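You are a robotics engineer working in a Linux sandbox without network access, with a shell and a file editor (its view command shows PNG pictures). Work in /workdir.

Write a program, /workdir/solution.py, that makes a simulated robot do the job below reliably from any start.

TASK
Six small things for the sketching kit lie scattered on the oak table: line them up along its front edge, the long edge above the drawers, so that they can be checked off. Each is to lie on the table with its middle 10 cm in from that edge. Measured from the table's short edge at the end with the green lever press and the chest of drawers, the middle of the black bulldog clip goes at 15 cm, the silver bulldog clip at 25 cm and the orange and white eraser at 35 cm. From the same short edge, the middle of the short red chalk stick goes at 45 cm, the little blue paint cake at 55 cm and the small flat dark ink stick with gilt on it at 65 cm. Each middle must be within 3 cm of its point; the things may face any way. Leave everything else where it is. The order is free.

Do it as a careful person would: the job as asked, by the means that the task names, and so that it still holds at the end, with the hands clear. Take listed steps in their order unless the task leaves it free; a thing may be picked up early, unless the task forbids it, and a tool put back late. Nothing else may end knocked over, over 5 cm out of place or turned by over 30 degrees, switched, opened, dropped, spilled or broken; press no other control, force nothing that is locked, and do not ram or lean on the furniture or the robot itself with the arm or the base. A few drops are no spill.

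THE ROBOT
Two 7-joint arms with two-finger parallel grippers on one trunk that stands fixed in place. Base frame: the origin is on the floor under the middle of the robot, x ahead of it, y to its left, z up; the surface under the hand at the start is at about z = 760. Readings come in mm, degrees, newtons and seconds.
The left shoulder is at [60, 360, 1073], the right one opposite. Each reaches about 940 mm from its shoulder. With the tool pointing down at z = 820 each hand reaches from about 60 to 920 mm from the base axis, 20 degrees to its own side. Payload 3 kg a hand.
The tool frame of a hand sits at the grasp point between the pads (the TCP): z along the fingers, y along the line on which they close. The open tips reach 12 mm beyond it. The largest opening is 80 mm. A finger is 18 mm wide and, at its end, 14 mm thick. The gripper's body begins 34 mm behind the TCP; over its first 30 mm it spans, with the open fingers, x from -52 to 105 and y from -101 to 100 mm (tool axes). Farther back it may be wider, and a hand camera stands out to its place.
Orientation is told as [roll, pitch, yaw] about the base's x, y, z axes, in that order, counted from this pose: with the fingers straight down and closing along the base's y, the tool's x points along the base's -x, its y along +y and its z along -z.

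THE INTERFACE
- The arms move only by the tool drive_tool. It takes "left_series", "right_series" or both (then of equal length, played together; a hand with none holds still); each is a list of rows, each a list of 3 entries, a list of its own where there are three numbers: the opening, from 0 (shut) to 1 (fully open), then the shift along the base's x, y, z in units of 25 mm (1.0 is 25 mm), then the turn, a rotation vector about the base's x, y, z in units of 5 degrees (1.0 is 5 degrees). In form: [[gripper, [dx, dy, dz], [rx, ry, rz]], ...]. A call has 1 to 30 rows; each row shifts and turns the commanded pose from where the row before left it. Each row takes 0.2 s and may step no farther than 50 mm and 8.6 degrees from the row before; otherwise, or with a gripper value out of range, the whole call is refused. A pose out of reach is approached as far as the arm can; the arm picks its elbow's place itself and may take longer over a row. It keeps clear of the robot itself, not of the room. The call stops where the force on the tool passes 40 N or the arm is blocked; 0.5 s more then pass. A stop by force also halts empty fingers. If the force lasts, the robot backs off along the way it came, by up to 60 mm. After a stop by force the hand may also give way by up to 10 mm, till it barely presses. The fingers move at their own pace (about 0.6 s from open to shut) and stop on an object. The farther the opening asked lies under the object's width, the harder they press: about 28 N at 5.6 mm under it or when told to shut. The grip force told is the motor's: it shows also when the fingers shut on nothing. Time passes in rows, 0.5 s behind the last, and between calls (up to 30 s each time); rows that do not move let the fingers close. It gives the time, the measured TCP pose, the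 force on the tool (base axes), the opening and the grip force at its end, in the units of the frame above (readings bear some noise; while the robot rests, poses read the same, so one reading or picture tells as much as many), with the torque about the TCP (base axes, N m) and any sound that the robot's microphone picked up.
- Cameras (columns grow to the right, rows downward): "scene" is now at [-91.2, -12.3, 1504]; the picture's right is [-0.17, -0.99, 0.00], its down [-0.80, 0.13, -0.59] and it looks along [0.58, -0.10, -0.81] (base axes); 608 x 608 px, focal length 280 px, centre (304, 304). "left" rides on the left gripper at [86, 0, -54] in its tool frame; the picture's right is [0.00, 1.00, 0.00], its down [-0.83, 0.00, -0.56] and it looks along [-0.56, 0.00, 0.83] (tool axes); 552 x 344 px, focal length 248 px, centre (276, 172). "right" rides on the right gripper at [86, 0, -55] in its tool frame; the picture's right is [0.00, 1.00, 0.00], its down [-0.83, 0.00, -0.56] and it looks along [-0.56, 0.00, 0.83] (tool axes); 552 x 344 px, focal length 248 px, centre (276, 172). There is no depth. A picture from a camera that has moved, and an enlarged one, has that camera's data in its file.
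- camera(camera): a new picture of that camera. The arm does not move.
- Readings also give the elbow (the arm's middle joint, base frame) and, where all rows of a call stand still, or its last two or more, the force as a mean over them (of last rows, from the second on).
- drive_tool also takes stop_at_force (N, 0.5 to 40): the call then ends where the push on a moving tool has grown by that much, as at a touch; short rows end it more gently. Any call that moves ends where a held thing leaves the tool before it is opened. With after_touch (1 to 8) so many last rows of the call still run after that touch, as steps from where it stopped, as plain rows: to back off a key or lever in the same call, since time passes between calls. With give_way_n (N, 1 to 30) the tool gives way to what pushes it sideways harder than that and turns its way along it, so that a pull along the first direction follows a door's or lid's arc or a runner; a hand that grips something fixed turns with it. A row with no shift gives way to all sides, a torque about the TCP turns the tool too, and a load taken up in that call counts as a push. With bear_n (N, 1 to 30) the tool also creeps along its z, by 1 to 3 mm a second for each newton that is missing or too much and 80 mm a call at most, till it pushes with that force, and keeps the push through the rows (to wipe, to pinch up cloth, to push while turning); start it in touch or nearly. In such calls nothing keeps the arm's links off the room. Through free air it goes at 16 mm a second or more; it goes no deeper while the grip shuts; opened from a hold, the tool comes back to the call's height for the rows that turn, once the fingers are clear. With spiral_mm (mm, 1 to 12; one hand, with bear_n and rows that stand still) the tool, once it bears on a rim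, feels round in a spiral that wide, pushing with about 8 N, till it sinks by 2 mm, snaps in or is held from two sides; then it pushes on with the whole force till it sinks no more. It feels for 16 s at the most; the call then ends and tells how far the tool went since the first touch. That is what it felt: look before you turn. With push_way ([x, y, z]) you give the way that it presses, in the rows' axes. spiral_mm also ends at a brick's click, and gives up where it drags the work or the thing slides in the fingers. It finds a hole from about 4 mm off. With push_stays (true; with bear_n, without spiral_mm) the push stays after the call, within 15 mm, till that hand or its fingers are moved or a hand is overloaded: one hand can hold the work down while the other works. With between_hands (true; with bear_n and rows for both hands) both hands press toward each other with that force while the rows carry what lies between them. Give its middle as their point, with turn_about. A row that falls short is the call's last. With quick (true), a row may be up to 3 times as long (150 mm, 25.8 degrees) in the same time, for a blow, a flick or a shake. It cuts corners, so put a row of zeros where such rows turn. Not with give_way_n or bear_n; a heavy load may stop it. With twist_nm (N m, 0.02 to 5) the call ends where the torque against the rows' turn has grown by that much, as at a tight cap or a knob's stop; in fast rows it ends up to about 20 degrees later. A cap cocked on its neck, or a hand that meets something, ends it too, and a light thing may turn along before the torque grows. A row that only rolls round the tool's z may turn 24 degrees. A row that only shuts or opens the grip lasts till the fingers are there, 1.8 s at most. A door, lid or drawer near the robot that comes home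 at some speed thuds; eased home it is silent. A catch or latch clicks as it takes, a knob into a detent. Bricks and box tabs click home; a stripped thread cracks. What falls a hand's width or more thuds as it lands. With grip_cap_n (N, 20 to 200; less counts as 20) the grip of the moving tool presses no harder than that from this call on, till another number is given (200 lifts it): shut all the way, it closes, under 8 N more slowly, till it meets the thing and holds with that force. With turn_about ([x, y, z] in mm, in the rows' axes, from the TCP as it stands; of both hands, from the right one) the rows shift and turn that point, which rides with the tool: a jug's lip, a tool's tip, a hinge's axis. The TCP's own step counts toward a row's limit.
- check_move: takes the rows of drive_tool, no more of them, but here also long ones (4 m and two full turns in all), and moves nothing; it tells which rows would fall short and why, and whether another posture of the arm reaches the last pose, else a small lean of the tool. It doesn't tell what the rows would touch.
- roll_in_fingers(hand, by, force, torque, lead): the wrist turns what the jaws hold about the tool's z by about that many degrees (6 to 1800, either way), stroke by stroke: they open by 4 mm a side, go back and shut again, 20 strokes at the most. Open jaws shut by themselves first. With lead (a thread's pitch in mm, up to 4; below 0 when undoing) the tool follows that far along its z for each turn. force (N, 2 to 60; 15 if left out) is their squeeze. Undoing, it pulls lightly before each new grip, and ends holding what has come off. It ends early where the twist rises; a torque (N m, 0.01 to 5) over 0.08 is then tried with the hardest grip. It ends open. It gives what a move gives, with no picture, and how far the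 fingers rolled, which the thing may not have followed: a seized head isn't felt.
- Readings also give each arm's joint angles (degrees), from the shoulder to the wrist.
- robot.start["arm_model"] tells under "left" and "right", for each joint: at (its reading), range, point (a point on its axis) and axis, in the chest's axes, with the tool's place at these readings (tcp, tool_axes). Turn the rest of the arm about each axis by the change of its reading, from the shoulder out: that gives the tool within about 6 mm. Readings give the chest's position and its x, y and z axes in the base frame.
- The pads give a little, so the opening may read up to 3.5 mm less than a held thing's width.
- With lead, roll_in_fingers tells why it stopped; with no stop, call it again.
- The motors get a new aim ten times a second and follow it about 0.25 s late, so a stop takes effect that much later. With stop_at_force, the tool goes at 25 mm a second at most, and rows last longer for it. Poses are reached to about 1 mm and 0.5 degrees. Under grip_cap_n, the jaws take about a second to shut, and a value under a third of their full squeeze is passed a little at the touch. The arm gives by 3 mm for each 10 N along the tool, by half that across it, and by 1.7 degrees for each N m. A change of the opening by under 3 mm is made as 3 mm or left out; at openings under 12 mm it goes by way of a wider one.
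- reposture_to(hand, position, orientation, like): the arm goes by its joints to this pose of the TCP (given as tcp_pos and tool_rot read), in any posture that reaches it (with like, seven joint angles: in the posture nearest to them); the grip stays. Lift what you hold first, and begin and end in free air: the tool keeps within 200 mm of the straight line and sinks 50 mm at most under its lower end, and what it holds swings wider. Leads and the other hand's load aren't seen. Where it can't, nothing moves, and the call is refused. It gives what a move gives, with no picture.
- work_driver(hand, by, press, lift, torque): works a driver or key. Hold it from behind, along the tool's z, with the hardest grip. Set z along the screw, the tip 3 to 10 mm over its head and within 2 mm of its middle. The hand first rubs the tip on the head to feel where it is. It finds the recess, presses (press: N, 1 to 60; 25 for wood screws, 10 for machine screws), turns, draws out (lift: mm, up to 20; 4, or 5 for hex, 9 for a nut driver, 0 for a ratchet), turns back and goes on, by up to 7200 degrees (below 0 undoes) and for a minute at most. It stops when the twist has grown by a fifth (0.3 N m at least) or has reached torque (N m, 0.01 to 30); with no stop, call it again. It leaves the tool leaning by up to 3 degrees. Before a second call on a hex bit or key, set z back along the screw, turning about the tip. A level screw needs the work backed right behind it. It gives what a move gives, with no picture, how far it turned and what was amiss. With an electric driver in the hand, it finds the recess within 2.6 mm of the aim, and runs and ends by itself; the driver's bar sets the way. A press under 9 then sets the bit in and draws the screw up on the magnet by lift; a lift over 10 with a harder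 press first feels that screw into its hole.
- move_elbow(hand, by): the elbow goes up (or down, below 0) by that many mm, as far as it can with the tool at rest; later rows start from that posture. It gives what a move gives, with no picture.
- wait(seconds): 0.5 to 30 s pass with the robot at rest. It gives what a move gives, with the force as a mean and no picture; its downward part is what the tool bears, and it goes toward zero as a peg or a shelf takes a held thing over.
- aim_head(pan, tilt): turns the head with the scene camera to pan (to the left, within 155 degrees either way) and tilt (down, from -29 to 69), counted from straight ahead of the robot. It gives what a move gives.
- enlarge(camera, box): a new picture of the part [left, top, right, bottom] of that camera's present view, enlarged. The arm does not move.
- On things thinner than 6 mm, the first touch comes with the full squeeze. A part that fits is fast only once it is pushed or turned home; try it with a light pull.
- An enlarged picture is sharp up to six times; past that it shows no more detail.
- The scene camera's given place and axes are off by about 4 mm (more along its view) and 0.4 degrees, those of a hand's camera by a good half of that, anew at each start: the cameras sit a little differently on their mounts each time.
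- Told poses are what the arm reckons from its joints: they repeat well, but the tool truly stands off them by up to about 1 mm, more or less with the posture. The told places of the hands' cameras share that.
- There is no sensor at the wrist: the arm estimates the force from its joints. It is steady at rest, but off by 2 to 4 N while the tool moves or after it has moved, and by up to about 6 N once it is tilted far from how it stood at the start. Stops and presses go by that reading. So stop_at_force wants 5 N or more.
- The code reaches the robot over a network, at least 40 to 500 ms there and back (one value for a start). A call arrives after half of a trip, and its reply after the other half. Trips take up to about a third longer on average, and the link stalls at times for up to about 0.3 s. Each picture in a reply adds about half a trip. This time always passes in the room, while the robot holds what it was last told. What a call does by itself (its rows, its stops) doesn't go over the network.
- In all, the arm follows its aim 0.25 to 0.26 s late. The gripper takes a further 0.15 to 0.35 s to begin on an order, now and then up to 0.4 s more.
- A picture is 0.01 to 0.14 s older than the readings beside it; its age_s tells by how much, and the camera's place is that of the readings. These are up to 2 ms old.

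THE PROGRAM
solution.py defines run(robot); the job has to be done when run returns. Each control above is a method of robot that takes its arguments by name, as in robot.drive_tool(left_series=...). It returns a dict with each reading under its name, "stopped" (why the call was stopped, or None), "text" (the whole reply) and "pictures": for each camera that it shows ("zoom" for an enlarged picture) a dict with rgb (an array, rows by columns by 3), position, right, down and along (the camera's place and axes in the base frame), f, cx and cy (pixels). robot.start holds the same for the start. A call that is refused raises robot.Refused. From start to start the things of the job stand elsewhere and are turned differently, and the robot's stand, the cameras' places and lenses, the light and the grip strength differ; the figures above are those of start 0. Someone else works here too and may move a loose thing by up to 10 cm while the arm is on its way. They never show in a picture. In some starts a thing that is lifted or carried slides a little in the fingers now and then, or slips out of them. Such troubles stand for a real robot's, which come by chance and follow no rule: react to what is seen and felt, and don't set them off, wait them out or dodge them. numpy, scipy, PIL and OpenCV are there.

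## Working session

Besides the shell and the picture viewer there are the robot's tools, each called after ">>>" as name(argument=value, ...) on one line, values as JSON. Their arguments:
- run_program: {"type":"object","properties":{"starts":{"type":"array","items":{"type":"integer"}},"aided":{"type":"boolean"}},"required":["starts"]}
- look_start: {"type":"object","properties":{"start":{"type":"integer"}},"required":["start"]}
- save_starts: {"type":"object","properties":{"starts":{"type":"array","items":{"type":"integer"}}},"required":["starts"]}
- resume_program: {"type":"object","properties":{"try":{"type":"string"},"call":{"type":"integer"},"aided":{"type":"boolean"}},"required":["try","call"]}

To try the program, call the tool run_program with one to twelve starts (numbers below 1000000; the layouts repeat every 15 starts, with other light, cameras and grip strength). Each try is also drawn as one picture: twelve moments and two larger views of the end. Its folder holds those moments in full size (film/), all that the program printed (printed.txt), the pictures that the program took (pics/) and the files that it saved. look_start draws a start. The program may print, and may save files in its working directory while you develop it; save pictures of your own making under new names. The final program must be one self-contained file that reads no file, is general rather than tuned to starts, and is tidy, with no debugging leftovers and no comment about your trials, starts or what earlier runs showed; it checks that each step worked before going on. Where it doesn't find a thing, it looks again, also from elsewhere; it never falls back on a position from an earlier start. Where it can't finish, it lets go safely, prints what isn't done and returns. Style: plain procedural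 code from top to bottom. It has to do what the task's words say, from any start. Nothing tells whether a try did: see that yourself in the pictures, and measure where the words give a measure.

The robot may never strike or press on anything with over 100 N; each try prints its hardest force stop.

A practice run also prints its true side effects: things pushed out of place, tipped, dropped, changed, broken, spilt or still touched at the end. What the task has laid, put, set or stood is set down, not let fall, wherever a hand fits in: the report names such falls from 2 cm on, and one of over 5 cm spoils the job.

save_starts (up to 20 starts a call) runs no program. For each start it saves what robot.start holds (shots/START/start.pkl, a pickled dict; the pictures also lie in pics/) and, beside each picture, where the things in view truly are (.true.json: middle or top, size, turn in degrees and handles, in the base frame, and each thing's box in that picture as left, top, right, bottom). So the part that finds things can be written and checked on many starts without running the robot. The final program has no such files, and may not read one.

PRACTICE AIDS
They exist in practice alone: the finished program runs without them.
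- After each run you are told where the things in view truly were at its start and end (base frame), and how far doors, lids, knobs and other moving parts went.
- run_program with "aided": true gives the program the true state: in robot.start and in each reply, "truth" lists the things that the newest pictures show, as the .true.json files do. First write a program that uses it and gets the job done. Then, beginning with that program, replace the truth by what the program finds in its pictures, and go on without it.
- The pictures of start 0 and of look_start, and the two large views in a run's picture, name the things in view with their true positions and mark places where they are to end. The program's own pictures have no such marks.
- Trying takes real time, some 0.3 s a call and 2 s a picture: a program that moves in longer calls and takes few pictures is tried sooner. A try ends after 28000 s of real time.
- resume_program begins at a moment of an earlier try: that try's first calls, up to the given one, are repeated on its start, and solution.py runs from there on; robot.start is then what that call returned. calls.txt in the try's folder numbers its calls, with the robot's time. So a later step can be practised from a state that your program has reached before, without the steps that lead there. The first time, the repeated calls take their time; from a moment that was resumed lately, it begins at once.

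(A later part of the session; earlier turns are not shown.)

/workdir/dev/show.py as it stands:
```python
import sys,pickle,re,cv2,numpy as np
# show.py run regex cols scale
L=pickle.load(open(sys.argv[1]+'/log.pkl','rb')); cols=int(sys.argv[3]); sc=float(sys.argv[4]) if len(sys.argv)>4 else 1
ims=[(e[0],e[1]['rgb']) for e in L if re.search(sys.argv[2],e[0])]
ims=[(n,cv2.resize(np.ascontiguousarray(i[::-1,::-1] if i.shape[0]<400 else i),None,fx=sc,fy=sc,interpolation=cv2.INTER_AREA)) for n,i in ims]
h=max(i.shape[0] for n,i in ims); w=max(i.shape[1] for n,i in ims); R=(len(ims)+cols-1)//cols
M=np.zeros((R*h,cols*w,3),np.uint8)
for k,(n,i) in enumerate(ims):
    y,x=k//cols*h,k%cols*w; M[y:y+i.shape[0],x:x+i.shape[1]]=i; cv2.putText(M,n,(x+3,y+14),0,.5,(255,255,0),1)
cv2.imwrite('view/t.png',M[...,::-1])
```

>>> run_program(starts=[0,1,3,4,5,6,7,8,9,10,11,12], aided=true)

```text
start 0: the program ran to its end; ended at 242 s after 208 calls; force stops 0; side effects: none; picture: runs/005_start0/film.png
truly, at the start (base frame, mm): bulldog clip middle [527.0, -161.0, 765.0], turned -137.0 degrees; oak table front strip top [525.0, 400.0, 760.0], turned -90.0 degrees; bulldog clip middle [607.0, -361.0, 765.0], turned -133.0 degrees; eraser middle [562.0, 102.0, 766.0], turned -90.0 degrees; red chalk middle [595.0, 118.0, 764.0], turned -90.0 degrees; cobalt blue cake middle [619.0, 257.0, 764.0], turned -47.0 degrees; gilt ink stick middle [884.0, 274.0, 764.0], turned -90.0 degrees; embosser lever middle [767.0, -260.0, 969.0], turned to -0.0 degrees (shut 0.0, open 50.0); bulldog clip jaw middle [530.0, -159.0, 771.0], turned to -0.0 degrees (shut 0.0, open 32.0); quill pen middle [734.0, 389.0, 763.0], turned -91.0 degrees; brown pencil stub middle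 [746.0, 383.0, 762.0], turned -92.0 degrees; bulldog clip jaw middle [609.0, -358.0, 771.0], turned to -0.0 degrees (shut 0.0, open 32.0); fine red brush middle [759.0, 389.0, 761.0], turned -91.0 degrees; dip pen middle [775.0, 378.0, 764.0], turned -90.0 degrees; slant palette middle [826.0, 383.0, 772.0], turned -90.0 degrees; gamboge lump middle [836.0, 370.0, 776.0], turned -90.0 degrees
truly, at the end (base frame, mm): bulldog clip middle [504.0, -250.0, 765.0], turned -180.0 degrees; oak table front strip top [525.0, 400.0, 760.0], turned -90.0 degrees; bulldog clip middle [505.0, -150.0, 765.0], turned 179.0 degrees; eraser middle [505.0, -50.0, 766.0], turned -89.0 degrees; red chalk middle [504.0, 49.0, 764.0], turned 0.0 degrees; cobalt blue cake middle [506.0, 150.0, 764.0], turned 0.0 degrees; gilt ink stick middle [505.0, 249.0, 764.0], turned -91.0 degrees; bulldog clip jaw middle [507.0, -250.0, 771.0], turned to -0.0 degrees (shut 0.0, open 32.0); bulldog clip jaw middle [508.0, -150.0, 771.0], turned to -0.0 degrees (shut 0.0, open 32.0); embosser lever middle [767.0, -260.0, 969.0], turned to -0.0 degrees (shut 0.0, open 50.0)
truly, parts that move: embosser lever turns from 0 (shut) to 50 (open) degrees: -0 at the start, -0 to -0 on the way, -0 at the end; bulldog clip jaw turns from 0 (shut) to 32 (open) degrees: -0 at the start, -0 to -0 on the way, -0 at the end; bulldog clip jaw turns from 0 (shut) to 32 (open) degrees: -0 at the start, -0 to -0 on the way, -0 at the end; bulldog clip jaw turns from 0 (shut) to 32 (open) degrees: -0 at the start, -0 to -0 on the way, -0 at the end; right ribbon tab turns from 0 (shut) to 50 (open) degrees: -1 at the start, -1 to -1 on the way, -1 at the end; supply drawer slides from 0 (shut) to 320 (open) mm: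 0 at the start, 0 to 0 on the way, 0 at the end; embossing die slides from 0 (shut) to 12 (open) mm: 0 at the start, 0 to 0 on the way, 0 at the end; bulldog clip jaw turns from 0 (shut) to 32 (open) degrees: -0 at the start, -0 to -0 on the way, -0 at the end
6 {'black': [-1.0, 0.0], 'silver': [0.0, 0.0], 'eraser': [0.0, 0.0], 'chalk': [-1.0, -1.0], 'cake': [1.0, 0.0], 'ink': [0.0, -1.0]}

start 1: the program ran to its end; ended at 173 s after 208 calls; force stops 0; side effects: none; picture: runs/005_start1/film.png
truly, at the start (base frame, mm): oak table front strip top [475.0, 450.0, 760.0], turned -90.0 degrees; eraser middle [553.0, 162.0, 766.0], turned -90.0 degrees; red chalk middle [525.0, 163.0, 764.0], turned -90.0 degrees; cobalt blue cake middle [513.0, 315.0, 764.0], turned 33.0 degrees; gilt ink stick middle [777.0, 336.0, 764.0], turned -90.0 degrees; embosser lever middle [717.0, -210.0, 969.0], turned to -0.0 degrees (shut 0.0, open 50.0); blotted card middle [658.0, -240.0, 761.0], turned -87.0 degrees; embossing die middle [782.0, -210.0, 817.0], slid to 0.0 (shut 0.0, open 12.0); quill pen middle [684.0, 439.0, 763.0], turned -91.0 degrees; bulldog clip jaw middle [495.0, -90.0, 771.0], turned to -0.0 degrees (shut 0.0, open 32.0); brown pencil stub middle [696.0, 433.0, 762.0], turned -92.0 degrees; fine red brush middle [709.0, 439.0, 761.0], turned -91.0 degrees; bulldog clip jaw middle [488.0, -287.0, 771.0], turned to -0.0 degrees (shut 0.0, open 32.0); dip pen middle [725.0, 428.0, 764.0], turned -90.0 degrees; small presentation card middle [755.0, -60.0, 761.0], turned -84.0 degrees; right ribbon tab middle [778.0, 366.0, 763.0], turned to -1.0 degrees (shut 0.0, open 50.0)
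truly, at the end (base frame, mm): bulldog clip middle [455.0, -199.0, 765.0], turned 0.0 degrees; oak table front strip top [475.0, 450.0, 760.0], turned -90.0 degrees; bulldog clip middle [456.0, -100.0, 765.0], turned 0.0 degrees; eraser middle [455.0, 0.0, 766.0], turned -90.0 degrees; red chalk middle [455.0, 100.0, 764.0], turned 0.0 degrees; cobalt blue cake middle [456.0, 204.0, 764.0], turned 0.0 degrees; gilt ink stick middle [456.0, 300.0, 764.0], turned -90.0 degrees; bulldog clip jaw middle [452.0, -199.0, 771.0], turned to -0.0 degrees (shut 0.0, open 32.0); embosser lever middle [717.0, -210.0, 969.0], turned to -0.0 degrees (shut 0.0, open 50.0); quill pen middle [684.0, 439.0, 763.0], turned -91.0 degrees; brown pencil stub middle [696.0, 433.0, 762.0], turned -92.0 degrees
truly, parts that move: embosser lever turns from 0 (shut) to 50 (open) degrees: -0 at the start, -0 to -0 on the way, -0 at the end; embossing die slides from 0 (shut) to 12 (open) mm: 0 at the start, 0 to 0 on the way, 0 at the end; bulldog clip jaw turns from 0 (shut) to 32 (open) degrees: -0 at the start, -0 to -0 on the way, -0 at the end; bulldog clip jaw turns from 0 (shut) to 32 (open) degrees: -0 at the start, -0 to -0 on the way, -0 at the end; right ribbon tab turns from 0 (shut) to 50 (open) degrees: -1 at the start, -1 to -1 on the way, -1 at the end; bulldog clip jaw turns from 0 (shut) to 32 (open) degrees: -0 at the start, -0 to -0 on the way, -0 at the end; supply drawer slides from 0 (shut) to 320 (open) mm: 0 at the start, 0 to 0 on the way, 0 at the end; bulldog clip jaw turns from 0 (shut) to 32 (open) degrees: -0 at the start, -0 to -0 on the way, -0 at the end
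6 {'black': [0.0, 1.0], 'silver': [1.0, 0.0], 'eraser': [0.0, 0.0], 'chalk': [0.0, 0.0], 'cake': [1.0, 4.0], 'ink': [1.0, 0.0]}

start 3: the program ran to its end; ended at 212 s after 237 calls; force stops 0; side effects: none; picture: runs/005_start3/film.png
truly, at the start (base frame, mm): bulldog clip middle [520.0, -114.0, 765.0], turned -124.0 degrees; oak table front strip top [475.0, 350.0, 760.0], turned -90.0 degrees; bulldog clip middle [539.0, -343.0, 765.0], turned -27.0 degrees; eraser middle [599.0, 44.0, 766.0], turned -90.0 degrees; red chalk middle [571.0, -45.0, 764.0], turned -90.0 degrees; cobalt blue cake middle [562.0, 103.0, 764.0], turned 57.0 degrees; gilt ink stick middle [768.0, 225.0, 764.0], turned -90.0 degrees; embosser lever middle [717.0, -310.0, 969.0], turned to -0.0 degrees (shut 0.0, open 50.0); bulldog clip jaw middle [536.0, -342.0, 771.0], turned to -0.0 degrees (shut 0.0, open 32.0); blotted card middle [658.0, -340.0, 761.0], turned -87.0 degrees; embossing die middle [782.0, -310.0, 817.0], slid to 0.0 (shut 0.0, open 12.0); bulldog clip jaw middle [522.0, -111.0, 771.0], turned to -0.0 degrees (shut 0.0, open 32.0); small presentation card middle [755.0, -160.0, 761.0], turned -84.0 degrees; slate inkstone middle [750.0, 115.0, 770.0], turned -90.0 degrees; quill pen middle [684.0, 339.0, 763.0], turned -91.0 degrees; trial card middle [665.0, -35.0, 761.0], turned -94.0 degrees
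truly, at the end (base frame, mm): bulldog clip middle [455.0, -301.0, 765.0], turned 180.0 degrees; oak table front strip top [475.0, 350.0, 760.0], turned -90.0 degrees; bulldog clip middle [454.0, -200.0, 765.0], turned -1.0 degrees; eraser middle [455.0, -100.0, 766.0], turned 0.0 degrees; red chalk middle [455.0, -1.0, 764.0], turned 2.0 degrees; cobalt blue cake middle [456.0, 99.0, 764.0], turned 180.0 degrees; gilt ink stick middle [456.0, 200.0, 764.0], turned -90.0 degrees; bulldog clip jaw middle [458.0, -301.0, 771.0], turned to -0.0 degrees (shut 0.0, open 32.0); embosser lever middle [717.0, -310.0, 969.0], turned to -0.0 degrees (shut 0.0, open 50.0); bulldog clip jaw middle [451.0, -200.0, 771.0], turned to -0.0 degrees (shut 0.0, open 32.0); blotted card middle [658.0, -340.0, 761.0], turned -87.0 degrees; quill pen middle [684.0, 339.0, 763.0], turned -91.0 degrees
truly, parts that move: embosser lever turns from 0 (shut) to 50 (open) degrees: -0 at the start, -0 to -0 on the way, -0 at the end; bulldog clip jaw turns from 0 (shut) to 32 (open) degrees: -0 at the start, -0 to -0 on the way, -0 at the end; embossing die slides from 0 (shut) to 12 (open) mm: 0 at the start, 0 to 0 on the way, 0 at the end; bulldog clip jaw turns from 0 (shut) to 32 (open) degrees: -0 at the start, -0 to -0 on the way, -0 at the end; bulldog clip jaw turns from 0 (shut) to 32 (open) degrees: -0 at the start, -0 to -0 on the way, -0 at the end; right ribbon tab turns from 0 (shut) to 50 (open) degrees: -1 at the start, -1 to -1 on the way, -1 at the end; supply drawer slides from 0 (shut) to 320 (open) mm: 0 at the start, 0 to 0 on the way, 0 at the end; bulldog clip jaw turns from 0 (shut) to 32 (open) degrees: -0 at the start, -0 to -0 on the way, -0 at the end
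7 {'black': [0.0, -1.0], 'silver': [-1.0, 0.0], 'eraser': [0.0, 0.0], 'chalk': [0.0, -1.0], 'cake': [1.0, -1.0], 'ink': [1.0, 0.0]}

start 4: the program ran to its end; ended at 179 s after 208 calls; force stops 1, the hardest at 40 N; side effects: none; picture: runs/005_start4/film.png
truly, at the start (base frame, mm): bulldog clip middle [508.0, -211.0, 765.0], turned 15.0 degrees; oak table front strip top [475.0, 350.0, 760.0], turned -90.0 degrees; bulldog clip middle [559.0, -350.0, 765.0], turned 147.0 degrees; eraser middle [597.0, 77.0, 766.0], turned -90.0 degrees; red chalk middle [536.0, 27.0, 764.0], turned -90.0 degrees; cobalt blue cake middle [554.0, 132.0, 764.0], turned -5.0 degrees; gilt ink stick middle [815.0, 223.0, 764.0], turned -90.0 degrees; embosser lever middle [717.0, -310.0, 969.0], turned to -0.0 degrees (shut 0.0, open 50.0); bulldog clip jaw middle [562.0, -352.0, 771.0], turned to -0.0 degrees (shut 0.0, open 32.0); bulldog clip jaw middle [505.0, -211.0, 771.0], turned to -0.0 degrees (shut 0.0, open 32.0); blotted card middle [658.0, -340.0, 761.0], turned -87.0 degrees; embossing die middle [782.0, -310.0, 817.0], slid to 0.0 (shut 0.0, open 12.0); quill pen middle [684.0, 339.0, 763.0], turned -91.0 degrees; brown pencil stub middle [696.0, 333.0, 762.0], turned -92.0 degrees; fine red brush middle [709.0, 339.0, 761.0], turned -91.0 degrees; dip pen middle [725.0, 328.0, 764.0], turned -90.0 degrees
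truly, at the end (base frame, mm): bulldog clip middle [456.0, -300.0, 765.0], turned 0.0 degrees; oak table front strip top [475.0, 350.0, 760.0], turned -90.0 degrees; bulldog clip middle [455.0, -201.0, 765.0], turned -179.0 degrees; eraser middle [455.0, -100.0, 766.0], turned 0.0 degrees; red chalk middle [455.0, 1.0, 764.0], turned 0.0 degrees; cobalt blue cake middle [455.0, 99.0, 764.0], turned 0.0 degrees; gilt ink stick middle [455.0, 198.0, 764.0], turned -90.0 degrees; bulldog clip jaw middle [453.0, -300.0, 771.0], turned to -0.0 degrees (shut 0.0, open 32.0); embosser lever middle [717.0, -310.0, 969.0], turned to -0.0 degrees (shut 0.0, open 50.0); bulldog clip jaw middle [458.0, -201.0, 771.0], turned to -0.0 degrees (shut 0.0, open 32.0); blotted card middle [658.0, -340.0, 761.0], turned -87.0 degrees; quill pen middle [684.0, 339.0, 763.0], turned -91.0 degrees
truly, parts that move: embosser lever turns from 0 (shut) to 50 (open) degrees: -0 at the start, -0 to -0 on the way, -0 at the end; bulldog clip jaw turns from 0 (shut) to 32 (open) degrees: -0 at the start, -0 to -0 on the way, -0 at the end; bulldog clip jaw turns from 0 (shut) to 32 (open) degrees: -0 at the start, -0 to -0 on the way, -0 at the end; embossing die slides from 0 (shut) to 12 (open) mm: 0 at the start, 0 to 0 on the way, 0 at the end; right ribbon tab turns from 0 (shut) to 50 (open) degrees: -1 at the start, -1 to -1 on the way, -1 at the end; bulldog clip jaw turns from 0 (shut) to 32 (open) degrees: -0 at the start, -0 to -0 on the way, -0 at the end; supply drawer slides from 0 (shut) to 320 (open) mm: 0 at the start, 0 to 0 on the way, 0 at the end; bulldog clip jaw turns from 0 (shut) to 32 (open) degrees: -0 at the start, -0 to -0 on the way, -0 at the end
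6 {'black': [1.0, 0.0], 'silver': [0.0, -1.0], 'eraser': [0.0, 0.0], 'chalk': [0.0, 1.0], 'cake': [0.0, -1.0], 'ink': [0.0, -2.0]}

start 5: the program ran to its end; ended at 201 s after 208 calls; force stops 0; side effects: none; picture: runs/005_start5/film.png
truly, at the start (base frame, mm): bulldog clip middle [483.0, -186.0, 765.0], turned -25.0 degrees; oak table front strip top [475.0, 350.0, 760.0], turned -90.0 degrees; bulldog clip middle [496.0, -405.0, 765.0], turned 24.0 degrees; eraser middle [511.0, 36.0, 766.0], turned -90.0 degrees; red chalk middle [537.0, -123.0, 764.0], turned -90.0 degrees; cobalt blue cake middle [541.0, 185.0, 764.0], turned -53.0 degrees; gilt ink stick middle [810.0, 207.0, 764.0], turned -90.0 degrees; embosser lever middle [717.0, -310.0, 969.0], turned to -0.0 degrees (shut 0.0, open 50.0); blotted card middle [658.0, -340.0, 761.0], turned -87.0 degrees; embossing die middle [782.0, -310.0, 817.0], slid to 0.0 (shut 0.0, open 12.0); bulldog clip jaw middle [493.0, -407.0, 771.0], turned to -0.0 degrees (shut 0.0, open 32.0); bulldog clip jaw middle [480.0, -185.0, 771.0], turned to -0.0 degrees (shut 0.0, open 32.0); slate inkstone middle [750.0, 115.0, 770.0], turned -90.0 degrees; quill pen middle [684.0, 339.0, 763.0], turned -91.0 degrees; brown pencil stub middle [696.0, 333.0, 762.0], turned -92.0 degrees; fine red brush middle [709.0, 339.0, 761.0], turned -91.0 degrees
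truly, at the end (base frame, mm): bulldog clip middle [455.0, -300.0, 765.0], turned 0.0 degrees; oak table front strip top [475.0, 350.0, 760.0], turned -90.0 degrees; bulldog clip middle [456.0, -199.0, 765.0], turned 0.0 degrees; eraser middle [456.0, -100.0, 766.0], turned 180.0 degrees; red chalk middle [454.0, 0.0, 764.0], turned -180.0 degrees; cobalt blue cake middle [455.0, 100.0, 764.0], turned 0.0 degrees; gilt ink stick middle [456.0, 200.0, 764.0], turned -90.0 degrees; bulldog clip jaw middle [452.0, -300.0, 771.0], turned to -0.0 degrees (shut 0.0, open 32.0); embosser lever middle [717.0, -310.0, 969.0], turned to -0.0 degrees (shut 0.0, open 50.0); bulldog clip jaw middle [453.0, -199.0, 771.0], turned to -0.0 degrees (shut 0.0, open 32.0); blotted card middle [658.0, -340.0, 761.0], turned -87.0 degrees; quill pen middle [684.0, 339.0, 763.0], turned -91.0 degrees
truly, parts that move: embosser lever turns from 0 (shut) to 50 (open) degrees: -0 at the start, -0 to -0 on the way, -0 at the end; embossing die slides from 0 (shut) to 12 (open) mm: 0 at the start, 0 to 0 on the way, 0 at the end; bulldog clip jaw turns from 0 (shut) to 32 (open) degrees: -0 at the start, -0 to -0 on the way, -0 at the end; bulldog clip jaw turns from 0 (shut) to 32 (open) degrees: -0 at the start, -0 to -0 on the way, -0 at the end; right ribbon tab turns from 0 (shut) to 50 (open) degrees: -1 at the start, -1 to -1 on the way, -1 at the end; bulldog clip jaw turns from 0 (shut) to 32 (open) degrees: -0 at the start, -0 to -0 on the way, -0 at the end; supply drawer slides from 0 (shut) to 320 (open) mm: 0 at the start, 0 to 0 on the way, 0 at the end; bulldog clip jaw turns from 0 (shut) to 32 (open) degrees: -0 at the start, -0 to -0 on the way, -0 at the end
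6 {'black': [0.0, 0.0], 'silver': [1.0, 1.0], 'eraser': [1.0, 0.0], 'chalk': [-1.0, 0.0], 'cake': [0.0, 0.0], 'ink': [1.0, 0.0]}

start 6: the program ran to its end; ended at 216 s after 226 calls; force stops 2, the hardest at 40 N; side effects: none; picture: runs/005_start6/film.png
truly, at the start (base frame, mm): bulldog clip middle [624.0, -267.0, 765.0], turned -133.0 degrees; oak table front strip top [525.0, 350.0, 760.0], turned -90.0 degrees; bulldog clip middle [552.0, -385.0, 765.0], turned 34.0 degrees; eraser middle [625.0, 70.0, 766.0], turned -90.0 degrees; red chalk middle [568.0, 62.0, 764.0], turned -90.0 degrees; cobalt blue cake middle [615.0, 124.0, 764.0], turned -171.0 degrees; gilt ink stick middle [838.0, 248.0, 764.0], turned -90.0 degrees; embosser lever middle [767.0, -310.0, 969.0], turned to -0.0 degrees (shut 0.0, open 50.0); bulldog clip jaw middle [626.0, -264.0, 771.0], turned to -0.0 degrees (shut 0.0, open 32.0); quill pen middle [734.0, 339.0, 763.0], turned -91.0 degrees; brown pencil stub middle [746.0, 333.0, 762.0], turned -92.0 degrees; bulldog clip jaw middle [549.0, -387.0, 771.0], turned to -0.0 degrees (shut 0.0, open 32.0); fine red brush middle [759.0, 339.0, 761.0], turned -91.0 degrees; dip pen middle [775.0, 328.0, 764.0], turned -90.0 degrees; slate inkstone middle [800.0, 115.0, 770.0], turned -90.0 degrees; slant palette middle [826.0, 333.0, 772.0], turned -90.0 degrees
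truly, at the end (base frame, mm): bulldog clip middle [505.0, -298.0, 765.0], turned 180.0 degrees; oak table front strip top [525.0, 350.0, 760.0], turned -90.0 degrees; bulldog clip middle [508.0, -207.0, 765.0], turned 22.0 degrees; eraser middle [504.0, -101.0, 766.0], turned 0.0 degrees; red chalk middle [505.0, 0.0, 764.0], turned 0.0 degrees; cobalt blue cake middle [505.0, 99.0, 764.0], turned -180.0 degrees; gilt ink stick middle [505.0, 198.0, 764.0], turned -90.0 degrees; bulldog clip jaw middle [508.0, -298.0, 771.0], turned to -0.0 degrees (shut 0.0, open 32.0); bulldog clip jaw middle [505.0, -208.0, 771.0], turned to -0.0 degrees (shut 0.0, open 32.0); embosser lever middle [767.0, -310.0, 969.0], turned to -0.0 degrees (shut 0.0, open 50.0)
truly, parts that move: embosser lever turns from 0 (shut) to 50 (open) degrees: -0 at the start, -0 to -0 on the way, -0 at the end; bulldog clip jaw turns from 0 (shut) to 32 (open) degrees: -0 at the start, -0 to -0 on the way, -0 at the end; bulldog clip jaw turns from 0 (shut) to 32 (open) degrees: -0 at the start, -0 to -0 on the way, -0 at the end; bulldog clip jaw turns from 0 (shut) to 32 (open) degrees: -0 at the start, -0 to -0 on the way, -0 at the end; right ribbon tab turns from 0 (shut) to 50 (open) degrees: -1 at the start, -3.2 to -1 on the way, -3.2 at the end; embossing die slides from 0 (shut) to 12 (open) mm: 0 at the start, 0 to 0 on the way, 0 at the end; supply drawer slides from 0 (shut) to 320 (open) mm: 0 at the start, 0 to 0 on the way, 0 at the end; bulldog clip jaw turns from 0 (shut) to 32 (open) degrees: -0 at the start, -0 to -0 on the way, -0 at the end
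7 {'black': [0.0, 2.0], 'silver': [3.0, -7.0], 'eraser': [-1.0, -1.0], 'chalk': [0.0, 0.0], 'cake': [0.0, -1.0], 'ink': [0.0, -2.0]}

start 7: the program ran to its end; ended at 175 s after 208 calls; force stops 0; side effects: none; picture: runs/005_start7/film.png
truly, at the start (base frame, mm): bulldog clip middle [606.0, -191.0, 765.0], turned 151.0 degrees; oak table front strip top [525.0, 350.0, 760.0], turned -90.0 degrees; bulldog clip middle [633.0, -376.0, 765.0], turned 17.0 degrees; eraser middle [627.0, 108.0, 766.0], turned -90.0 degrees; red chalk middle [591.0, 51.0, 764.0], turned -90.0 degrees; cobalt blue cake middle [629.0, 172.0, 764.0], turned -90.0 degrees; gilt ink stick middle [828.0, 241.0, 764.0], turned -90.0 degrees; quill pen middle [734.0, 339.0, 763.0], turned -91.0 degrees; bulldog clip jaw middle [609.0, -193.0, 771.0], turned to -0.0 degrees (shut 0.0, open 32.0); brown pencil stub middle [746.0, 333.0, 762.0], turned -92.0 degrees; fine red brush middle [759.0, 339.0, 761.0], turned -91.0 degrees; dip pen middle [775.0, 328.0, 764.0], turned -90.0 degrees; right ribbon tab middle [828.0, 266.0, 763.0], turned to -1.0 degrees (shut 0.0, open 50.0); bulldog clip jaw middle [630.0, -376.0, 771.0], turned to -0.0 degrees (shut 0.0, open 32.0); slate inkstone middle [800.0, 115.0, 770.0], turned -90.0 degrees; slant palette middle [826.0, 333.0, 772.0], turned -90.0 degrees
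truly, at the end (base frame, mm): bulldog clip middle [506.0, -300.0, 765.0], turned 180.0 degrees; oak table front strip top [525.0, 350.0, 760.0], turned -90.0 degrees; bulldog clip middle [506.0, -201.0, 765.0], turned 0.0 degrees; eraser middle [506.0, -99.0, 766.0], turned 0.0 degrees; red chalk middle [507.0, 0.0, 764.0], turned 0.0 degrees; cobalt blue cake middle [506.0, 100.0, 764.0], turned 0.0 degrees; gilt ink stick middle [505.0, 200.0, 764.0], turned -90.0 degrees; bulldog clip jaw middle [509.0, -300.0, 771.0], turned to -0.0 degrees (shut 0.0, open 32.0); bulldog clip jaw middle [503.0, -201.0, 771.0], turned to -0.0 degrees (shut 0.0, open 32.0); embosser lever middle [767.0, -310.0, 969.0], turned to -0.0 degrees (shut 0.0, open 50.0)
truly, parts that move: bulldog clip jaw turns from 0 (shut) to 32 (open) degrees: -0 at the start, -0 to -0 on the way, -0 at the end; right ribbon tab turns from 0 (shut) to 50 (open) degrees: -1 at the start, -3.2 to -1 on the way, -3.1 at the end; bulldog clip jaw turns from 0 (shut) to 32 (open) degrees: -0 at the start, -0 to -0 on the way, -0 at the end; bulldog clip jaw turns from 0 (shut) to 32 (open) degrees: -0 at the start, -0 to -0 on the way, -0 at the end; embosser lever turns from 0 (shut) to 50 (open) degrees: -0 at the start, -0 to -0 on the way, -0 at the end; embossing die slides from 0 (shut) to 12 (open) mm: 0 at the start, 0 to 0 on the way, 0 at the end; supply drawer slides from 0 (shut) to 320 (open) mm: 0 at the start, 0 to 0 on the way, 0 at the end; bulldog clip jaw turns from 0 (shut) to 32 (open) degrees: -0 at the start, -0 to -0 on the way, -0 at the end
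6 {'black': [1.0, 0.0], 'silver': [1.0, -1.0], 'eraser': [1.0, 1.0], 'chalk': [2.0, 0.0], 'cake': [1.0, 0.0], 'ink': [0.0, 0.0]}

start 8: the program ran to its end; ended at 198 s after 208 calls; force stops 1, the hardest at 40 N; side effects: none; picture: runs/005_start8/film.png
truly, at the start (base frame, mm): bulldog clip middle [481.0, -192.0, 765.0], turned 169.0 degrees; oak table front strip top [475.0, 350.0, 760.0], turned -90.0 degrees; eraser middle [541.0, 31.0, 766.0], turned -90.0 degrees; red chalk middle [594.0, -141.0, 764.0], turned -90.0 degrees; cobalt blue cake middle [543.0, 146.0, 764.0], turned -77.0 degrees; gilt ink stick middle [820.0, 210.0, 764.0], turned -90.0 degrees; embosser lever middle [717.0, -310.0, 969.0], turned to -0.0 degrees (shut 0.0, open 50.0); bulldog clip jaw middle [529.0, -380.0, 771.0], turned to -0.0 degrees (shut 0.0, open 32.0); blotted card middle [658.0, -340.0, 761.0], turned -87.0 degrees; embossing die middle [782.0, -310.0, 817.0], slid to 0.0 (shut 0.0, open 12.0); quill pen middle [684.0, 339.0, 763.0], turned -91.0 degrees; brown pencil stub middle [696.0, 333.0, 762.0], turned -92.0 degrees; fine red brush middle [709.0, 339.0, 761.0], turned -91.0 degrees; bulldog clip jaw middle [484.0, -192.0, 771.0], turned to -0.0 degrees (shut 0.0, open 32.0); dip pen middle [725.0, 328.0, 764.0], turned -90.0 degrees; right ribbon tab middle [778.0, 266.0, 763.0], turned to -1.0 degrees (shut 0.0, open 50.0)
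truly, at the end (base frame, mm): bulldog clip middle [455.0, -300.0, 765.0], turned -179.0 degrees; oak table front strip top [475.0, 350.0, 760.0], turned -90.0 degrees; bulldog clip middle [455.0, -200.0, 765.0], turned 0.0 degrees; eraser middle [455.0, -100.0, 766.0], turned 180.0 degrees; red chalk middle [455.0, 0.0, 764.0], turned 180.0 degrees; cobalt blue cake middle [454.0, 100.0, 764.0], turned 1.0 degrees; gilt ink stick middle [455.0, 201.0, 764.0], turned -89.0 degrees; bulldog clip jaw middle [458.0, -300.0, 771.0], turned to -0.0 degrees (shut 0.0, open 32.0); embosser lever middle [717.0, -310.0, 969.0], turned to -0.0 degrees (shut 0.0, open 50.0); bulldog clip jaw middle [452.0, -200.0, 771.0], turned to -0.0 degrees (shut 0.0, open 32.0); blotted card middle [658.0, -340.0, 761.0], turned -87.0 degrees; quill pen middle [684.0, 339.0, 763.0], turned -91.0 degrees
truly, parts that move: embosser lever turns from 0 (shut) to 50 (open) degrees: -0 at the start, -0 to -0 on the way, -0 at the end; bulldog clip jaw turns from 0 (shut) to 32 (open) degrees: -0 at the start, -0 to -0 on the way, -0 at the end; embossing die slides from 0 (shut) to 12 (open) mm: 0 at the start, 0 to 0 on the way, 0 at the end; bulldog clip jaw turns from 0 (shut) to 32 (open) degrees: -0 at the start, -0 to -0 on the way, -0 at the end; right ribbon tab turns from 0 (shut) to 50 (open) degrees: -1 at the start, -1 to -1 on the way, -1 at the end; bulldog clip jaw turns from 0 (shut) to 32 (open) degrees: -0 at the start, -0 to -0 on the way, -0 at the end; supply drawer slides from 0 (shut) to 320 (open) mm: 0 at the start, 0 to 0 on the way, 0 at the end; bulldog clip jaw turns from 0 (shut) to 32 (open) degrees: -0 at the start, -0 to -0 on the way, -0 at the end
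6 {'black': [0.0, 0.0], 'silver': [0.0, 0.0], 'eraser': [0.0, 0.0], 'chalk': [0.0, 0.0], 'cake': [-1.0, 0.0], 'ink': [0.0, 1.0]}

start 9: the program ran to its end; ended at 220 s after 208 calls; force stops 0; side effects: none; picture: runs/005_start9/film.png
truly, at the start (base frame, mm): bulldog clip middle [421.0, -266.0, 765.0], turned 58.0 degrees; oak table front strip top [425.0, 300.0, 760.0], turned -90.0 degrees; bulldog clip middle [476.0, -452.0, 765.0], turned 54.0 degrees; eraser middle [482.0, 16.0, 766.0], turned -90.0 degrees; red chalk middle [340.0, -6.0, 764.0], turned -90.0 degrees; cobalt blue cake middle [494.0, 133.0, 764.0], turned 42.0 degrees; gilt ink stick middle [644.0, 158.0, 764.0], turned -90.0 degrees; embosser lever middle [667.0, -360.0, 969.0], turned to -0.0 degrees (shut 0.0, open 50.0); bulldog clip jaw middle [474.0, -455.0, 771.0], turned to -0.0 degrees (shut 0.0, open 32.0); blotted card middle [608.0, -390.0, 761.0], turned -87.0 degrees; embossing die middle [732.0, -360.0, 817.0], slid to 0.0 (shut 0.0, open 12.0); quill pen middle [634.0, 289.0, 763.0], turned -91.0 degrees; brown pencil stub middle [646.0, 283.0, 762.0], turned -92.0 degrees; fine red brush middle [659.0, 289.0, 761.0], turned -91.0 degrees; slate inkstone middle [700.0, 65.0, 770.0], turned -90.0 degrees; dip pen middle [675.0, 278.0, 764.0], turned -90.0 degrees
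truly, at the end (base frame, mm): bulldog clip middle [404.0, -350.0, 765.0], turned 0.0 degrees; oak table front strip top [425.0, 300.0, 760.0], turned -90.0 degrees; bulldog clip middle [405.0, -250.0, 765.0], turned 0.0 degrees; eraser middle [405.0, -150.0, 766.0], turned 180.0 degrees; red chalk middle [405.0, -50.0, 764.0], turned 0.0 degrees; cobalt blue cake middle [404.0, 50.0, 764.0], turned 0.0 degrees; gilt ink stick middle [406.0, 150.0, 764.0], turned -90.0 degrees; embosser lever middle [667.0, -360.0, 969.0], turned to -0.0 degrees (shut 0.0, open 50.0); bulldog clip jaw middle [401.0, -350.0, 771.0], turned to -0.0 degrees (shut 0.0, open 32.0); bulldog clip jaw middle [402.0, -250.0, 771.0], turned to -0.0 degrees (shut 0.0, open 32.0); blotted card middle [608.0, -390.0, 761.0], turned -87.0 degrees; quill pen middle [634.0, 289.0, 763.0], turned -91.0 degrees; watercolour block middle [632.0, 585.0, 765.0], turned -87.0 degrees; brown pencil stub middle [646.0, 283.0, 762.0], turned -92.0 degrees; embossing die middle [732.0, -360.0, 817.0], slid to 0.0 (shut 0.0, open 12.0); fine red brush middle [659.0, 289.0, 761.0], turned -91.0 degrees
truly, parts that move: embosser lever turns from 0 (shut) to 50 (open) degrees: -0 at the start, -0 to -0 on the way, -0 at the end; bulldog clip jaw turns from 0 (shut) to 32 (open) degrees: -0 at the start, -0 to -0 on the way, -0 at the end; embossing die slides from 0 (shut) to 12 (open) mm: 0 at the start, 0 to 0 on the way, 0 at the end; bulldog clip jaw turns from 0 (shut) to 32 (open) degrees: -0 at the start, -0 to -0 on the way, -0 at the end; right ribbon tab turns from 0 (shut) to 50 (open) degrees: -1 at the start, -1 to -1 on the way, -1 at the end; bulldog clip jaw turns from 0 (shut) to 32 (open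) degrees: -0 at the start, -0 to -0 on the way, -0 at the end; brass hook turns from 0 (shut) to 80 (open) degrees: -0 at the start, -0 to -0 on the way, -0 at the end; supply drawer slides from 0 (shut) to 320 (open) mm: 0 at the start, 0 to 0 on the way, 0 at the end
6 {'black': [-1.0, 0.0], 'silver': [0.0, 0.0], 'eraser': [0.0, 0.0], 'chalk': [0.0, 0.0], 'cake': [-1.0, 0.0], 'ink': [1.0, 0.0]}

start 10: the program ran to its end; ended at 284 s after 208 calls; force stops 0; side effects: none; picture: runs/005_start10/film.png
truly, at the start (base frame, mm): bulldog clip middle [469.0, -147.0, 765.0], turned -145.0 degrees; oak table front strip top [425.0, 400.0, 760.0], turned -90.0 degrees; bulldog clip middle [495.0, -215.0, 765.0], turned -155.0 degrees; eraser middle [479.0, 216.0, 766.0], turned -90.0 degrees; red chalk middle [446.0, 132.0, 764.0], turned -90.0 degrees; cobalt blue cake middle [536.0, 202.0, 764.0], turned -112.0 degrees; gilt ink stick middle [614.0, 283.0, 764.0], turned -90.0 degrees; embosser lever middle [667.0, -260.0, 969.0], turned to -0.0 degrees (shut 0.0, open 50.0); slate inkstone middle [700.0, 165.0, 770.0], turned -90.0 degrees; bulldog clip jaw middle [472.0, -146.0, 771.0], turned to -0.0 degrees (shut 0.0, open 32.0); bulldog clip jaw middle [498.0, -214.0, 771.0], turned to -0.0 degrees (shut 0.0, open 32.0); quill pen middle [634.0, 389.0, 763.0], turned -91.0 degrees; brown pencil stub middle [646.0, 383.0, 762.0], turned -92.0 degrees; fine red brush middle [659.0, 389.0, 761.0], turned -91.0 degrees; right ribbon tab middle [728.0, 316.0, 763.0], turned to -1.0 degrees (shut 0.0, open 50.0); embossing die middle [732.0, -260.0, 817.0], slid to 0.0 (shut 0.0, open 12.0)
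truly, at the end (base frame, mm): bulldog clip middle [405.0, -250.0, 765.0], turned -180.0 degrees; oak table front strip top [425.0, 400.0, 760.0], turned -90.0 degrees; bulldog clip middle [405.0, -150.0, 765.0], turned -180.0 degrees; eraser middle [407.0, -51.0, 766.0], turned 1.0 degrees; red chalk middle [405.0, 50.0, 764.0], turned 0.0 degrees; cobalt blue cake middle [405.0, 150.0, 764.0], turned 1.0 degrees; gilt ink stick middle [405.0, 251.0, 764.0], turned -90.0 degrees; embosser lever middle [667.0, -260.0, 969.0], turned to -0.0 degrees (shut 0.0, open 50.0); bulldog clip jaw middle [408.0, -250.0, 771.0], turned to -0.0 degrees (shut 0.0, open 32.0); quill pen middle [634.0, 389.0, 763.0], turned -91.0 degrees; blotted card middle [608.0, -290.0, 761.0], turned -87.0 degrees; brown pencil stub middle [646.0, 383.0, 762.0], turned -92.0 degrees; bulldog clip jaw middle [408.0, -150.0, 771.0], turned to -0.0 degrees (shut 0.0, open 32.0); fine red brush middle [659.0, 389.0, 761.0], turned -91.0 degrees; dip pen middle [675.0, 378.0, 764.0], turned -90.0 degrees
truly, parts that move: embosser lever turns from 0 (shut) to 50 (open) degrees: -0 at the start, -0 to -0 on the way, -0 at the end; bulldog clip jaw turns from 0 (shut) to 32 (open) degrees: -0 at the start, -0 to -0 on the way, -0 at the end; bulldog clip jaw turns from 0 (shut) to 32 (open) degrees: -0 at the start, -0 to -0 on the way, -0 at the end; right ribbon tab turns from 0 (shut) to 50 (open) degrees: -1 at the start, -1 to -1 on the way, -1 at the end; embossing die slides from 0 (shut) to 12 (open) mm: 0 at the start, 0 to 0 on the way, 0 at the end; bulldog clip jaw turns from 0 (shut) to 32 (open) degrees: -0 at the start, -0 to -0 on the way, -0 at the end; supply drawer slides from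 0 (shut) to 320 (open) mm: 0 at the start, 0 to 0 on the way, 0 at the end; bulldog clip jaw turns from 0 (shut) to 32 (open) degrees: -0 at the start, -0 to -0 on the way, -0 at the end
6 {'black': [0.0, 0.0], 'silver': [0.0, 0.0], 'eraser': [2.0, -1.0], 'chalk': [0.0, 0.0], 'cake': [0.0, 0.0], 'ink': [0.0, 1.0]}

start 11: the program ran to its end; ended at 183 s after 208 calls; force stops 0; side effects: none; picture: runs/005_start11/film.png
truly, at the start (base frame, mm): bulldog clip middle [504.0, -125.0, 765.0], turned -155.0 degrees; oak table front strip top [425.0, 350.0, 760.0], turned -90.0 degrees; bulldog clip middle [512.0, -233.0, 765.0], turned 87.0 degrees; eraser middle [519.0, 164.0, 766.0], turned -90.0 degrees; red chalk middle [429.0, 85.0, 764.0], turned -90.0 degrees; gilt ink stick middle [609.0, 246.0, 764.0], turned -90.0 degrees; bulldog clip jaw middle [507.0, -124.0, 771.0], turned to -0.0 degrees (shut 0.0, open 32.0); bulldog clip jaw middle [512.0, -236.0, 771.0], turned to -0.0 degrees (shut 0.0, open 32.0); embosser lever middle [667.0, -310.0, 969.0], turned to -0.0 degrees (shut 0.0, open 50.0); quill pen middle [634.0, 339.0, 763.0], turned -91.0 degrees; brown pencil stub middle [646.0, 333.0, 762.0], turned -92.0 degrees; fine red brush middle [659.0, 339.0, 761.0], turned -91.0 degrees; dip pen middle [675.0, 328.0, 764.0], turned -90.0 degrees; trial card middle [615.0, -35.0, 761.0], turned -94.0 degrees; right ribbon tab middle [728.0, 266.0, 763.0], turned to -1.0 degrees (shut 0.0, open 50.0); gamboge lump middle [736.0, 320.0, 776.0], turned -90.0 degrees
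truly, at the end (base frame, mm): bulldog clip middle [406.0, -301.0, 765.0], turned -180.0 degrees; oak table front strip top [425.0, 350.0, 760.0], turned -90.0 degrees; bulldog clip middle [405.0, -200.0, 765.0], turned 0.0 degrees; eraser middle [405.0, -99.0, 766.0], turned 0.0 degrees; red chalk middle [405.0, 0.0, 764.0], turned 0.0 degrees; cobalt blue cake middle [405.0, 100.0, 764.0], turned -180.0 degrees; gilt ink stick middle [405.0, 199.0, 764.0], turned -90.0 degrees; embosser lever middle [667.0, -310.0, 969.0], turned to -0.0 degrees (shut 0.0, open 50.0); bulldog clip jaw middle [409.0, -301.0, 771.0], turned to -0.0 degrees (shut 0.0, open 32.0); bulldog clip jaw middle [402.0, -200.0, 771.0], turned to -0.0 degrees (shut 0.0, open 32.0); blotted card middle [608.0, -340.0, 761.0], turned -87.0 degrees; quill pen middle [634.0, 339.0, 763.0], turned -91.0 degrees; brown pencil stub middle [646.0, 333.0, 762.0], turned -92.0 degrees; fine red brush middle [659.0, 339.0, 761.0], turned -91.0 degrees; dip pen middle [675.0, 328.0, 764.0], turned -90.0 degrees
truly, parts that move: bulldog clip jaw turns from 0 (shut) to 32 (open) degrees: -0 at the start, -0 to -0 on the way, -0 at the end; bulldog clip jaw turns from 0 (shut) to 32 (open) degrees: -0 at the start, -0 to -0 on the way, -0 at the end; embosser lever turns from 0 (shut) to 50 (open) degrees: -0 at the start, -0 to -0 on the way, -0 at the end; right ribbon tab turns from 0 (shut) to 50 (open) degrees: -1 at the start, -1 to -1 on the way, -1 at the end; embossing die slides from 0 (shut) to 12 (open) mm: 0 at the start, 0 to 0 on the way, 0 at the end; supply drawer slides from 0 (shut) to 320 (open) mm: 0 at the start, 0 to 0 on the way, 0 at the end; bulldog clip jaw turns from 0 (shut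) to 32 (open) degrees: -0 at the start, -0 to -0 on the way, -0 at the end; brass hook turns from 0 (shut) to 80 (open) degrees: -0 at the start, -0 to -0 on the way, -0 at the end
6 {'black': [1.0, -1.0], 'silver': [0.0, 0.0], 'eraser': [0.0, 1.0], 'chalk': [0.0, 0.0], 'cake': [0.0, 0.0], 'ink': [0.0, -1.0]}

start 12: the program ran to its end; ended at 196 s after 208 calls; force stops 0; side effects: none; picture: runs/005_start12/film.png
truly, at the start (base frame, mm): bulldog clip middle [523.0, -140.0, 765.0], turned -87.0 degrees; oak table front strip top [425.0, 350.0, 760.0], turned -90.0 degrees; bulldog clip middle [477.0, -211.0, 765.0], turned -157.0 degrees; eraser middle [540.0, 27.0, 766.0], turned -90.0 degrees; red chalk middle [462.0, 88.0, 764.0], turned -90.0 degrees; cobalt blue cake middle [464.0, 207.0, 764.0], turned -174.0 degrees; gilt ink stick middle [735.0, 239.0, 764.0], turned -90.0 degrees; embosser lever middle [667.0, -310.0, 969.0], turned to -0.0 degrees (shut 0.0, open 50.0); bulldog clip jaw middle [523.0, -137.0, 771.0], turned to -0.0 degrees (shut 0.0, open 32.0); small presentation card middle [705.0, -160.0, 761.0], turned -84.0 degrees; embossing die middle [732.0, -310.0, 817.0], slid to 0.0 (shut 0.0, open 12.0); bulldog clip jaw middle [480.0, -210.0, 771.0], turned to -0.0 degrees (shut 0.0, open 32.0); blotted card middle [608.0, -340.0, 761.0], turned -87.0 degrees; trial card middle [615.0, -35.0, 761.0], turned -94.0 degrees; seal paste lid middle [785.0, -80.0, 783.0], turned -90.0 degrees; pot of red seal paste middle [785.0, -80.0, 772.0], turned -90.0 degrees
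truly, at the end (base frame, mm): bulldog clip middle [404.0, -301.0, 765.0], turned 0.0 degrees; oak table front strip top [425.0, 350.0, 760.0], turned -90.0 degrees; bulldog clip middle [405.0, -200.0, 765.0], turned 180.0 degrees; eraser middle [405.0, -101.0, 766.0], turned 180.0 degrees; red chalk middle [404.0, 0.0, 764.0], turned 0.0 degrees; cobalt blue cake middle [406.0, 99.0, 764.0], turned 179.0 degrees; gilt ink stick middle [405.0, 198.0, 764.0], turned -90.0 degrees; embosser lever middle [667.0, -310.0, 969.0], turned to -0.0 degrees (shut 0.0, open 50.0); bulldog clip jaw middle [401.0, -301.0, 771.0], turned to -0.0 degrees (shut 0.0, open 32.0); bulldog clip jaw middle [408.0, -200.0, 771.0], turned to -0.0 degrees (shut 0.0, open 32.0); blotted card middle [608.0, -340.0, 761.0], turned -87.0 degrees; quill pen middle [634.0, 339.0, 763.0], turned -91.0 degrees; brown pencil stub middle [646.0, 333.0, 762.0], turned -92.0 degrees; fine red brush middle [659.0, 339.0, 761.0], turned -91.0 degrees; dip pen middle [675.0, 328.0, 764.0], turned -90.0 degrees
truly, parts that move: embosser lever turns from 0 (shut) to 50 (open) degrees: -0 at the start, -0 to -0 on the way, -0 at the end; bulldog clip jaw turns from 0 (shut) to 32 (open) degrees: -0 at the start, -0 to -0 on the way, -0 at the end; embossing die slides from 0 (shut) to 12 (open) mm: 0 at the start, 0 to 0 on the way, 0 at the end; bulldog clip jaw turns from 0 (shut) to 32 (open) degrees: -0 at the start, -0 to -0 on the way, -0 at the end; supply drawer slides from 0 (shut) to 320 (open) mm: 0 at the start, 0 to 0 on the way, 0 at the end; right ribbon tab turns from 0 (shut) to 50 (open) degrees: -1 at the start, -3.2 to -1 on the way, -3.2 at the end; brass hook turns from 0 (shut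) to 80 (open) degrees: -0 at the start, -0 to -0 on the way, -0 at the end; bulldog clip jaw turns from 0 (shut) to 32 (open) degrees: -0 at the start, -0 to -0 on the way, -0 at the end
6 {'black': [-1.0, -1.0], 'silver': [0.0, 0.0], 'eraser': [0.0, -1.0], 'chalk': [-1.0, 0.0], 'cake': [1.0, -1.0], 'ink': [0.0, -2.0]}
```

```bash
df -h /workdir | tail -1
```

```text
/dev/vda        252G  2.7G   79G   4% /
```

```bash
cd /workdir; for s in 4 6 8; do echo == $s; grep -v "changed by as much" runs/005_start$s/out.txt | grep -B1 -i "stopped" | cut -c1-330; done; grep -H -i "MOVED\|drag\|left the\|leav" runs/005_*/out.txt | cut -c1-200; for f in runs/005_*/out.txt; do grep -E "^  shut|held|carried" $f | awk '/shut/{printf "%s ", $5} ' ; echo; done
```

```text
== 4
  go right [ 500.3 -213.1  780. ] [ 0.  0. 15.] err [ 0.   0.1 -0.1] [0.1, -0.3, 15.1] None F [-2.1, -0.2, -1.1] open 43.9 0.1 28.5
  go right [ 500.3 -213.1  766. ] [ 0.  0. 15.] err [ 0.2 -0.   6.2] [0.0, 0.1, 15.1] stopped in row 8 (right hand): the force on the tool passed its limit at 40 N (the readings are from after the stop); the commanded pose is now the measured one F [-3.0, 1.9, 1.3] open 43.9 0.1 30.7
== 6
  go right [ 545.4 -389.5  780. ] [ 0.  0. 34.] err [-1.1 -0.  -0.4] [0.1, -0.1, 34.1] None F [0.4, -0.6, 1.4] open 44.1 0.2 56.3
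  go right [ 545.4 -389.5  766. ] [ 0.  0. 34.] err [-0.2 -0.2  6.2] [0.1, 0.0, 34.1] stopped in row 7 (right hand): the force on the tool passed its limit at 40 N (the readings are from after the stop); the commanded pose is now the measured one F [0.9, -0.1, 1.1] open 44.1 0.1 58.3
--
  held (array([ 552., -385.,  795.]), 34.0, 0)
  go right [ 497.  -200.   803.7] [0 0 0] err [-0.3  0.2  0. ] [-0.4, 0.1, -0.3] stopped in row 8 (right hand): the held thing left the tool; the commanded pose is now the measured one F [-0.5, -0.3, 0.2] open 0.0 15.1 64.5
--
  go left [834. 248. 790.] [  0. -20.   0.] err [-0.5  0.4  1. ] [0.0, -20.1, 0.2] None F [0.1, 2.1, 0.4] open 0.0 14.1 160.7
drag [834.1, 223.4, 774.8] [0.6, 1.1, 3.0] stopped in row 12 (left hand): the force on the tool passed its limit at 40 N (the readings are from after the stop); the commanded pose is now the measured one
== 8
  go left [543. 146. 780.] [  0.   0. -77.] err [-0.6  0.3 -0.8] [0.0, -0.1, -77.1] None F [-0.1, 0.2, 2.5] open 28.1 0.1 135.4
  go left [543. 146. 766.] [  0.   0. -77.] err [-0.3  1.1  6.1] [0.0, -0.1, -77.0] stopped in row 7 (left hand): the force on the tool passed its limit at 40 N (the readings are from after the stop); the commanded pose is now the measured one F [0.0, 0.4, 1.6] open 28.1 0.1 137.3
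runs/005_start6/out.txt:  go right [ 497.  -200.   803.7] [0 0 0] err [-0.3  0.2  0. ] [-0.4, 0.1, -0.3] stopped in row 8 (right hand): the held thing left the tool; the commanded pose is now the meas
runs/005_start6/out.txt:drag [834.1, 223.4, 774.8] [0.6, 1.1, 3.0] stopped in row 12 (left hand): the force on the tool passed its limit at 40 N (the readings are from after the stop); the commanded p
31.3 31.3 61.3 6.5 14.7 9.9 
31.4 31.4 61.3 6.4 14.6 9.8 
31.2 31.2 21.4 6.6 14.8 9.8 
31.3 31.3 21.2 6.5 14.8 9.5 
31.4 31.4 21.3 6.7 14.8 9.5 
31.3 31.5 21.3 6.5 14.8 0.0 9.8 
31.4 31.4 21.4 6.3 14.9 9.6 
31.4 31.4 21.3 6.7 14.8 9.9 
31.6 31.6 21.4 7.0 14.8 9.4 
31.4 31.4 21.4 6.3 14.9 9.6 
31.2 31.2 21.3 6.5 14.8 9.9 
31.2 31.4 21.4 6.7 14.9 9.6 
```

```bash
cd /workdir; grep -A14 "^ink" runs/005_start6/out.txt | cut -c1-260 | sed 's/the force on the tool changed by as much as was asked; the commanded pose now lies on the row.s line, as far along as the tool got/TOUCH/' | head -24; python3 dev/show.py runs/005_start6 'ink_(hovz0|dragged)|silver_put$' 4 0.7
```

```text
ink left [838. 248. 764.] 0.0
  go left [834. 248. 790.] [  0. -20.   0.] err [-0.5  0.4  1. ] [0.0, -20.1, 0.2] None F [0.1, 2.1, 0.4] open 0.0 14.1 160.7
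  go left [834. 248. 772.] [  0. -20.   0.] err [0.1 0.  4.1] [0.0, -20.1, 0.1] stopped in row 9 (left hand): TOUCH F [1.8, 2.3, 2.7] o
drag [834.1, 223.4, 774.8] [0.6, 1.1, 3.0] stopped in row 12 (left hand): the force on the tool passed its limit at 40 N (the readings are from after the stop); the commanded pose is now the measured one
(array([877., 193., 764.]), -6.0, 0)
ink left [877. 193. 764.] -6.0
  go left [861. 193. 800.] [  0. -20.  -6.] err [ 0.5 -0.5 -1. ] [0.2, -20.1, -6.3] None F [1.7, 0.7, 0.8] open 17.2 0.1 177.6
  go left [861. 193. 780.] [  0. -20.  -6.] err [ 0.   0.3 -0.5] [-0.2, -20.1, -5.8] None F [1.4, 1.0, -0.5] open 17.2 0.1 179.0
  go left [861. 193. 766.] [  0. -20.  -6.] err [-0.2  0.2  8.5] [-0.1, -20.1, -5.9] stopped in row 7 (left hand): TOUCH F [1.8, 2.0, 0
  go left [861. 193. 776.] [  0. -20.  -6.] err [-0.3  0.3 -0.5] [-0.1, -20.1, -5.8] None F [0.6, 1.2, -1.0] open 17.2 0.0 181.9
  shut [860.9, 193.5, 776.7] 9.4 20.1 [2.1, 1.2, -0.6] None
  go left [861. 193. 806.] [  0. -20.  -6.] err [ 0.  -0.4 -1.5] [0.4, -19.9, -6.5] None F [2.3, 0.0, -1.8] open 9.4 20.4 184.4
  held (array([877., 191., 792.]), -7.0, 1)
  go left [489.1 198.3 806. ] [  0 -20   0] err [-0.2  0.9  1. ] [-0.3, -20.2, 0.3] None F [1.2, 2.7, -0.8] open 9.4 20.0 188.5
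  carried (array([505., 199., 794.]), 0.0, 1)
  go left [489.1 198.3 776. ] [  0 -20   0] err [-0.2  0.1  0.6] [-0.2, -20.2, -0.1] stopped in row 7 (left hand): TOUCH F [1.7, 0.7, 0
  open 16.4
  put (array([505., 198., 764.]), 0.0, 0) [505. 200.]
{'black': [0.0, 2.0], 'silver': [3.0, -7.0], 'eraser': [-1.0, -1.0], 'chalk': [0.0, 0.0], 'cake': [0.0, -1.0], 'ink': [0.0, -2.0]}
```

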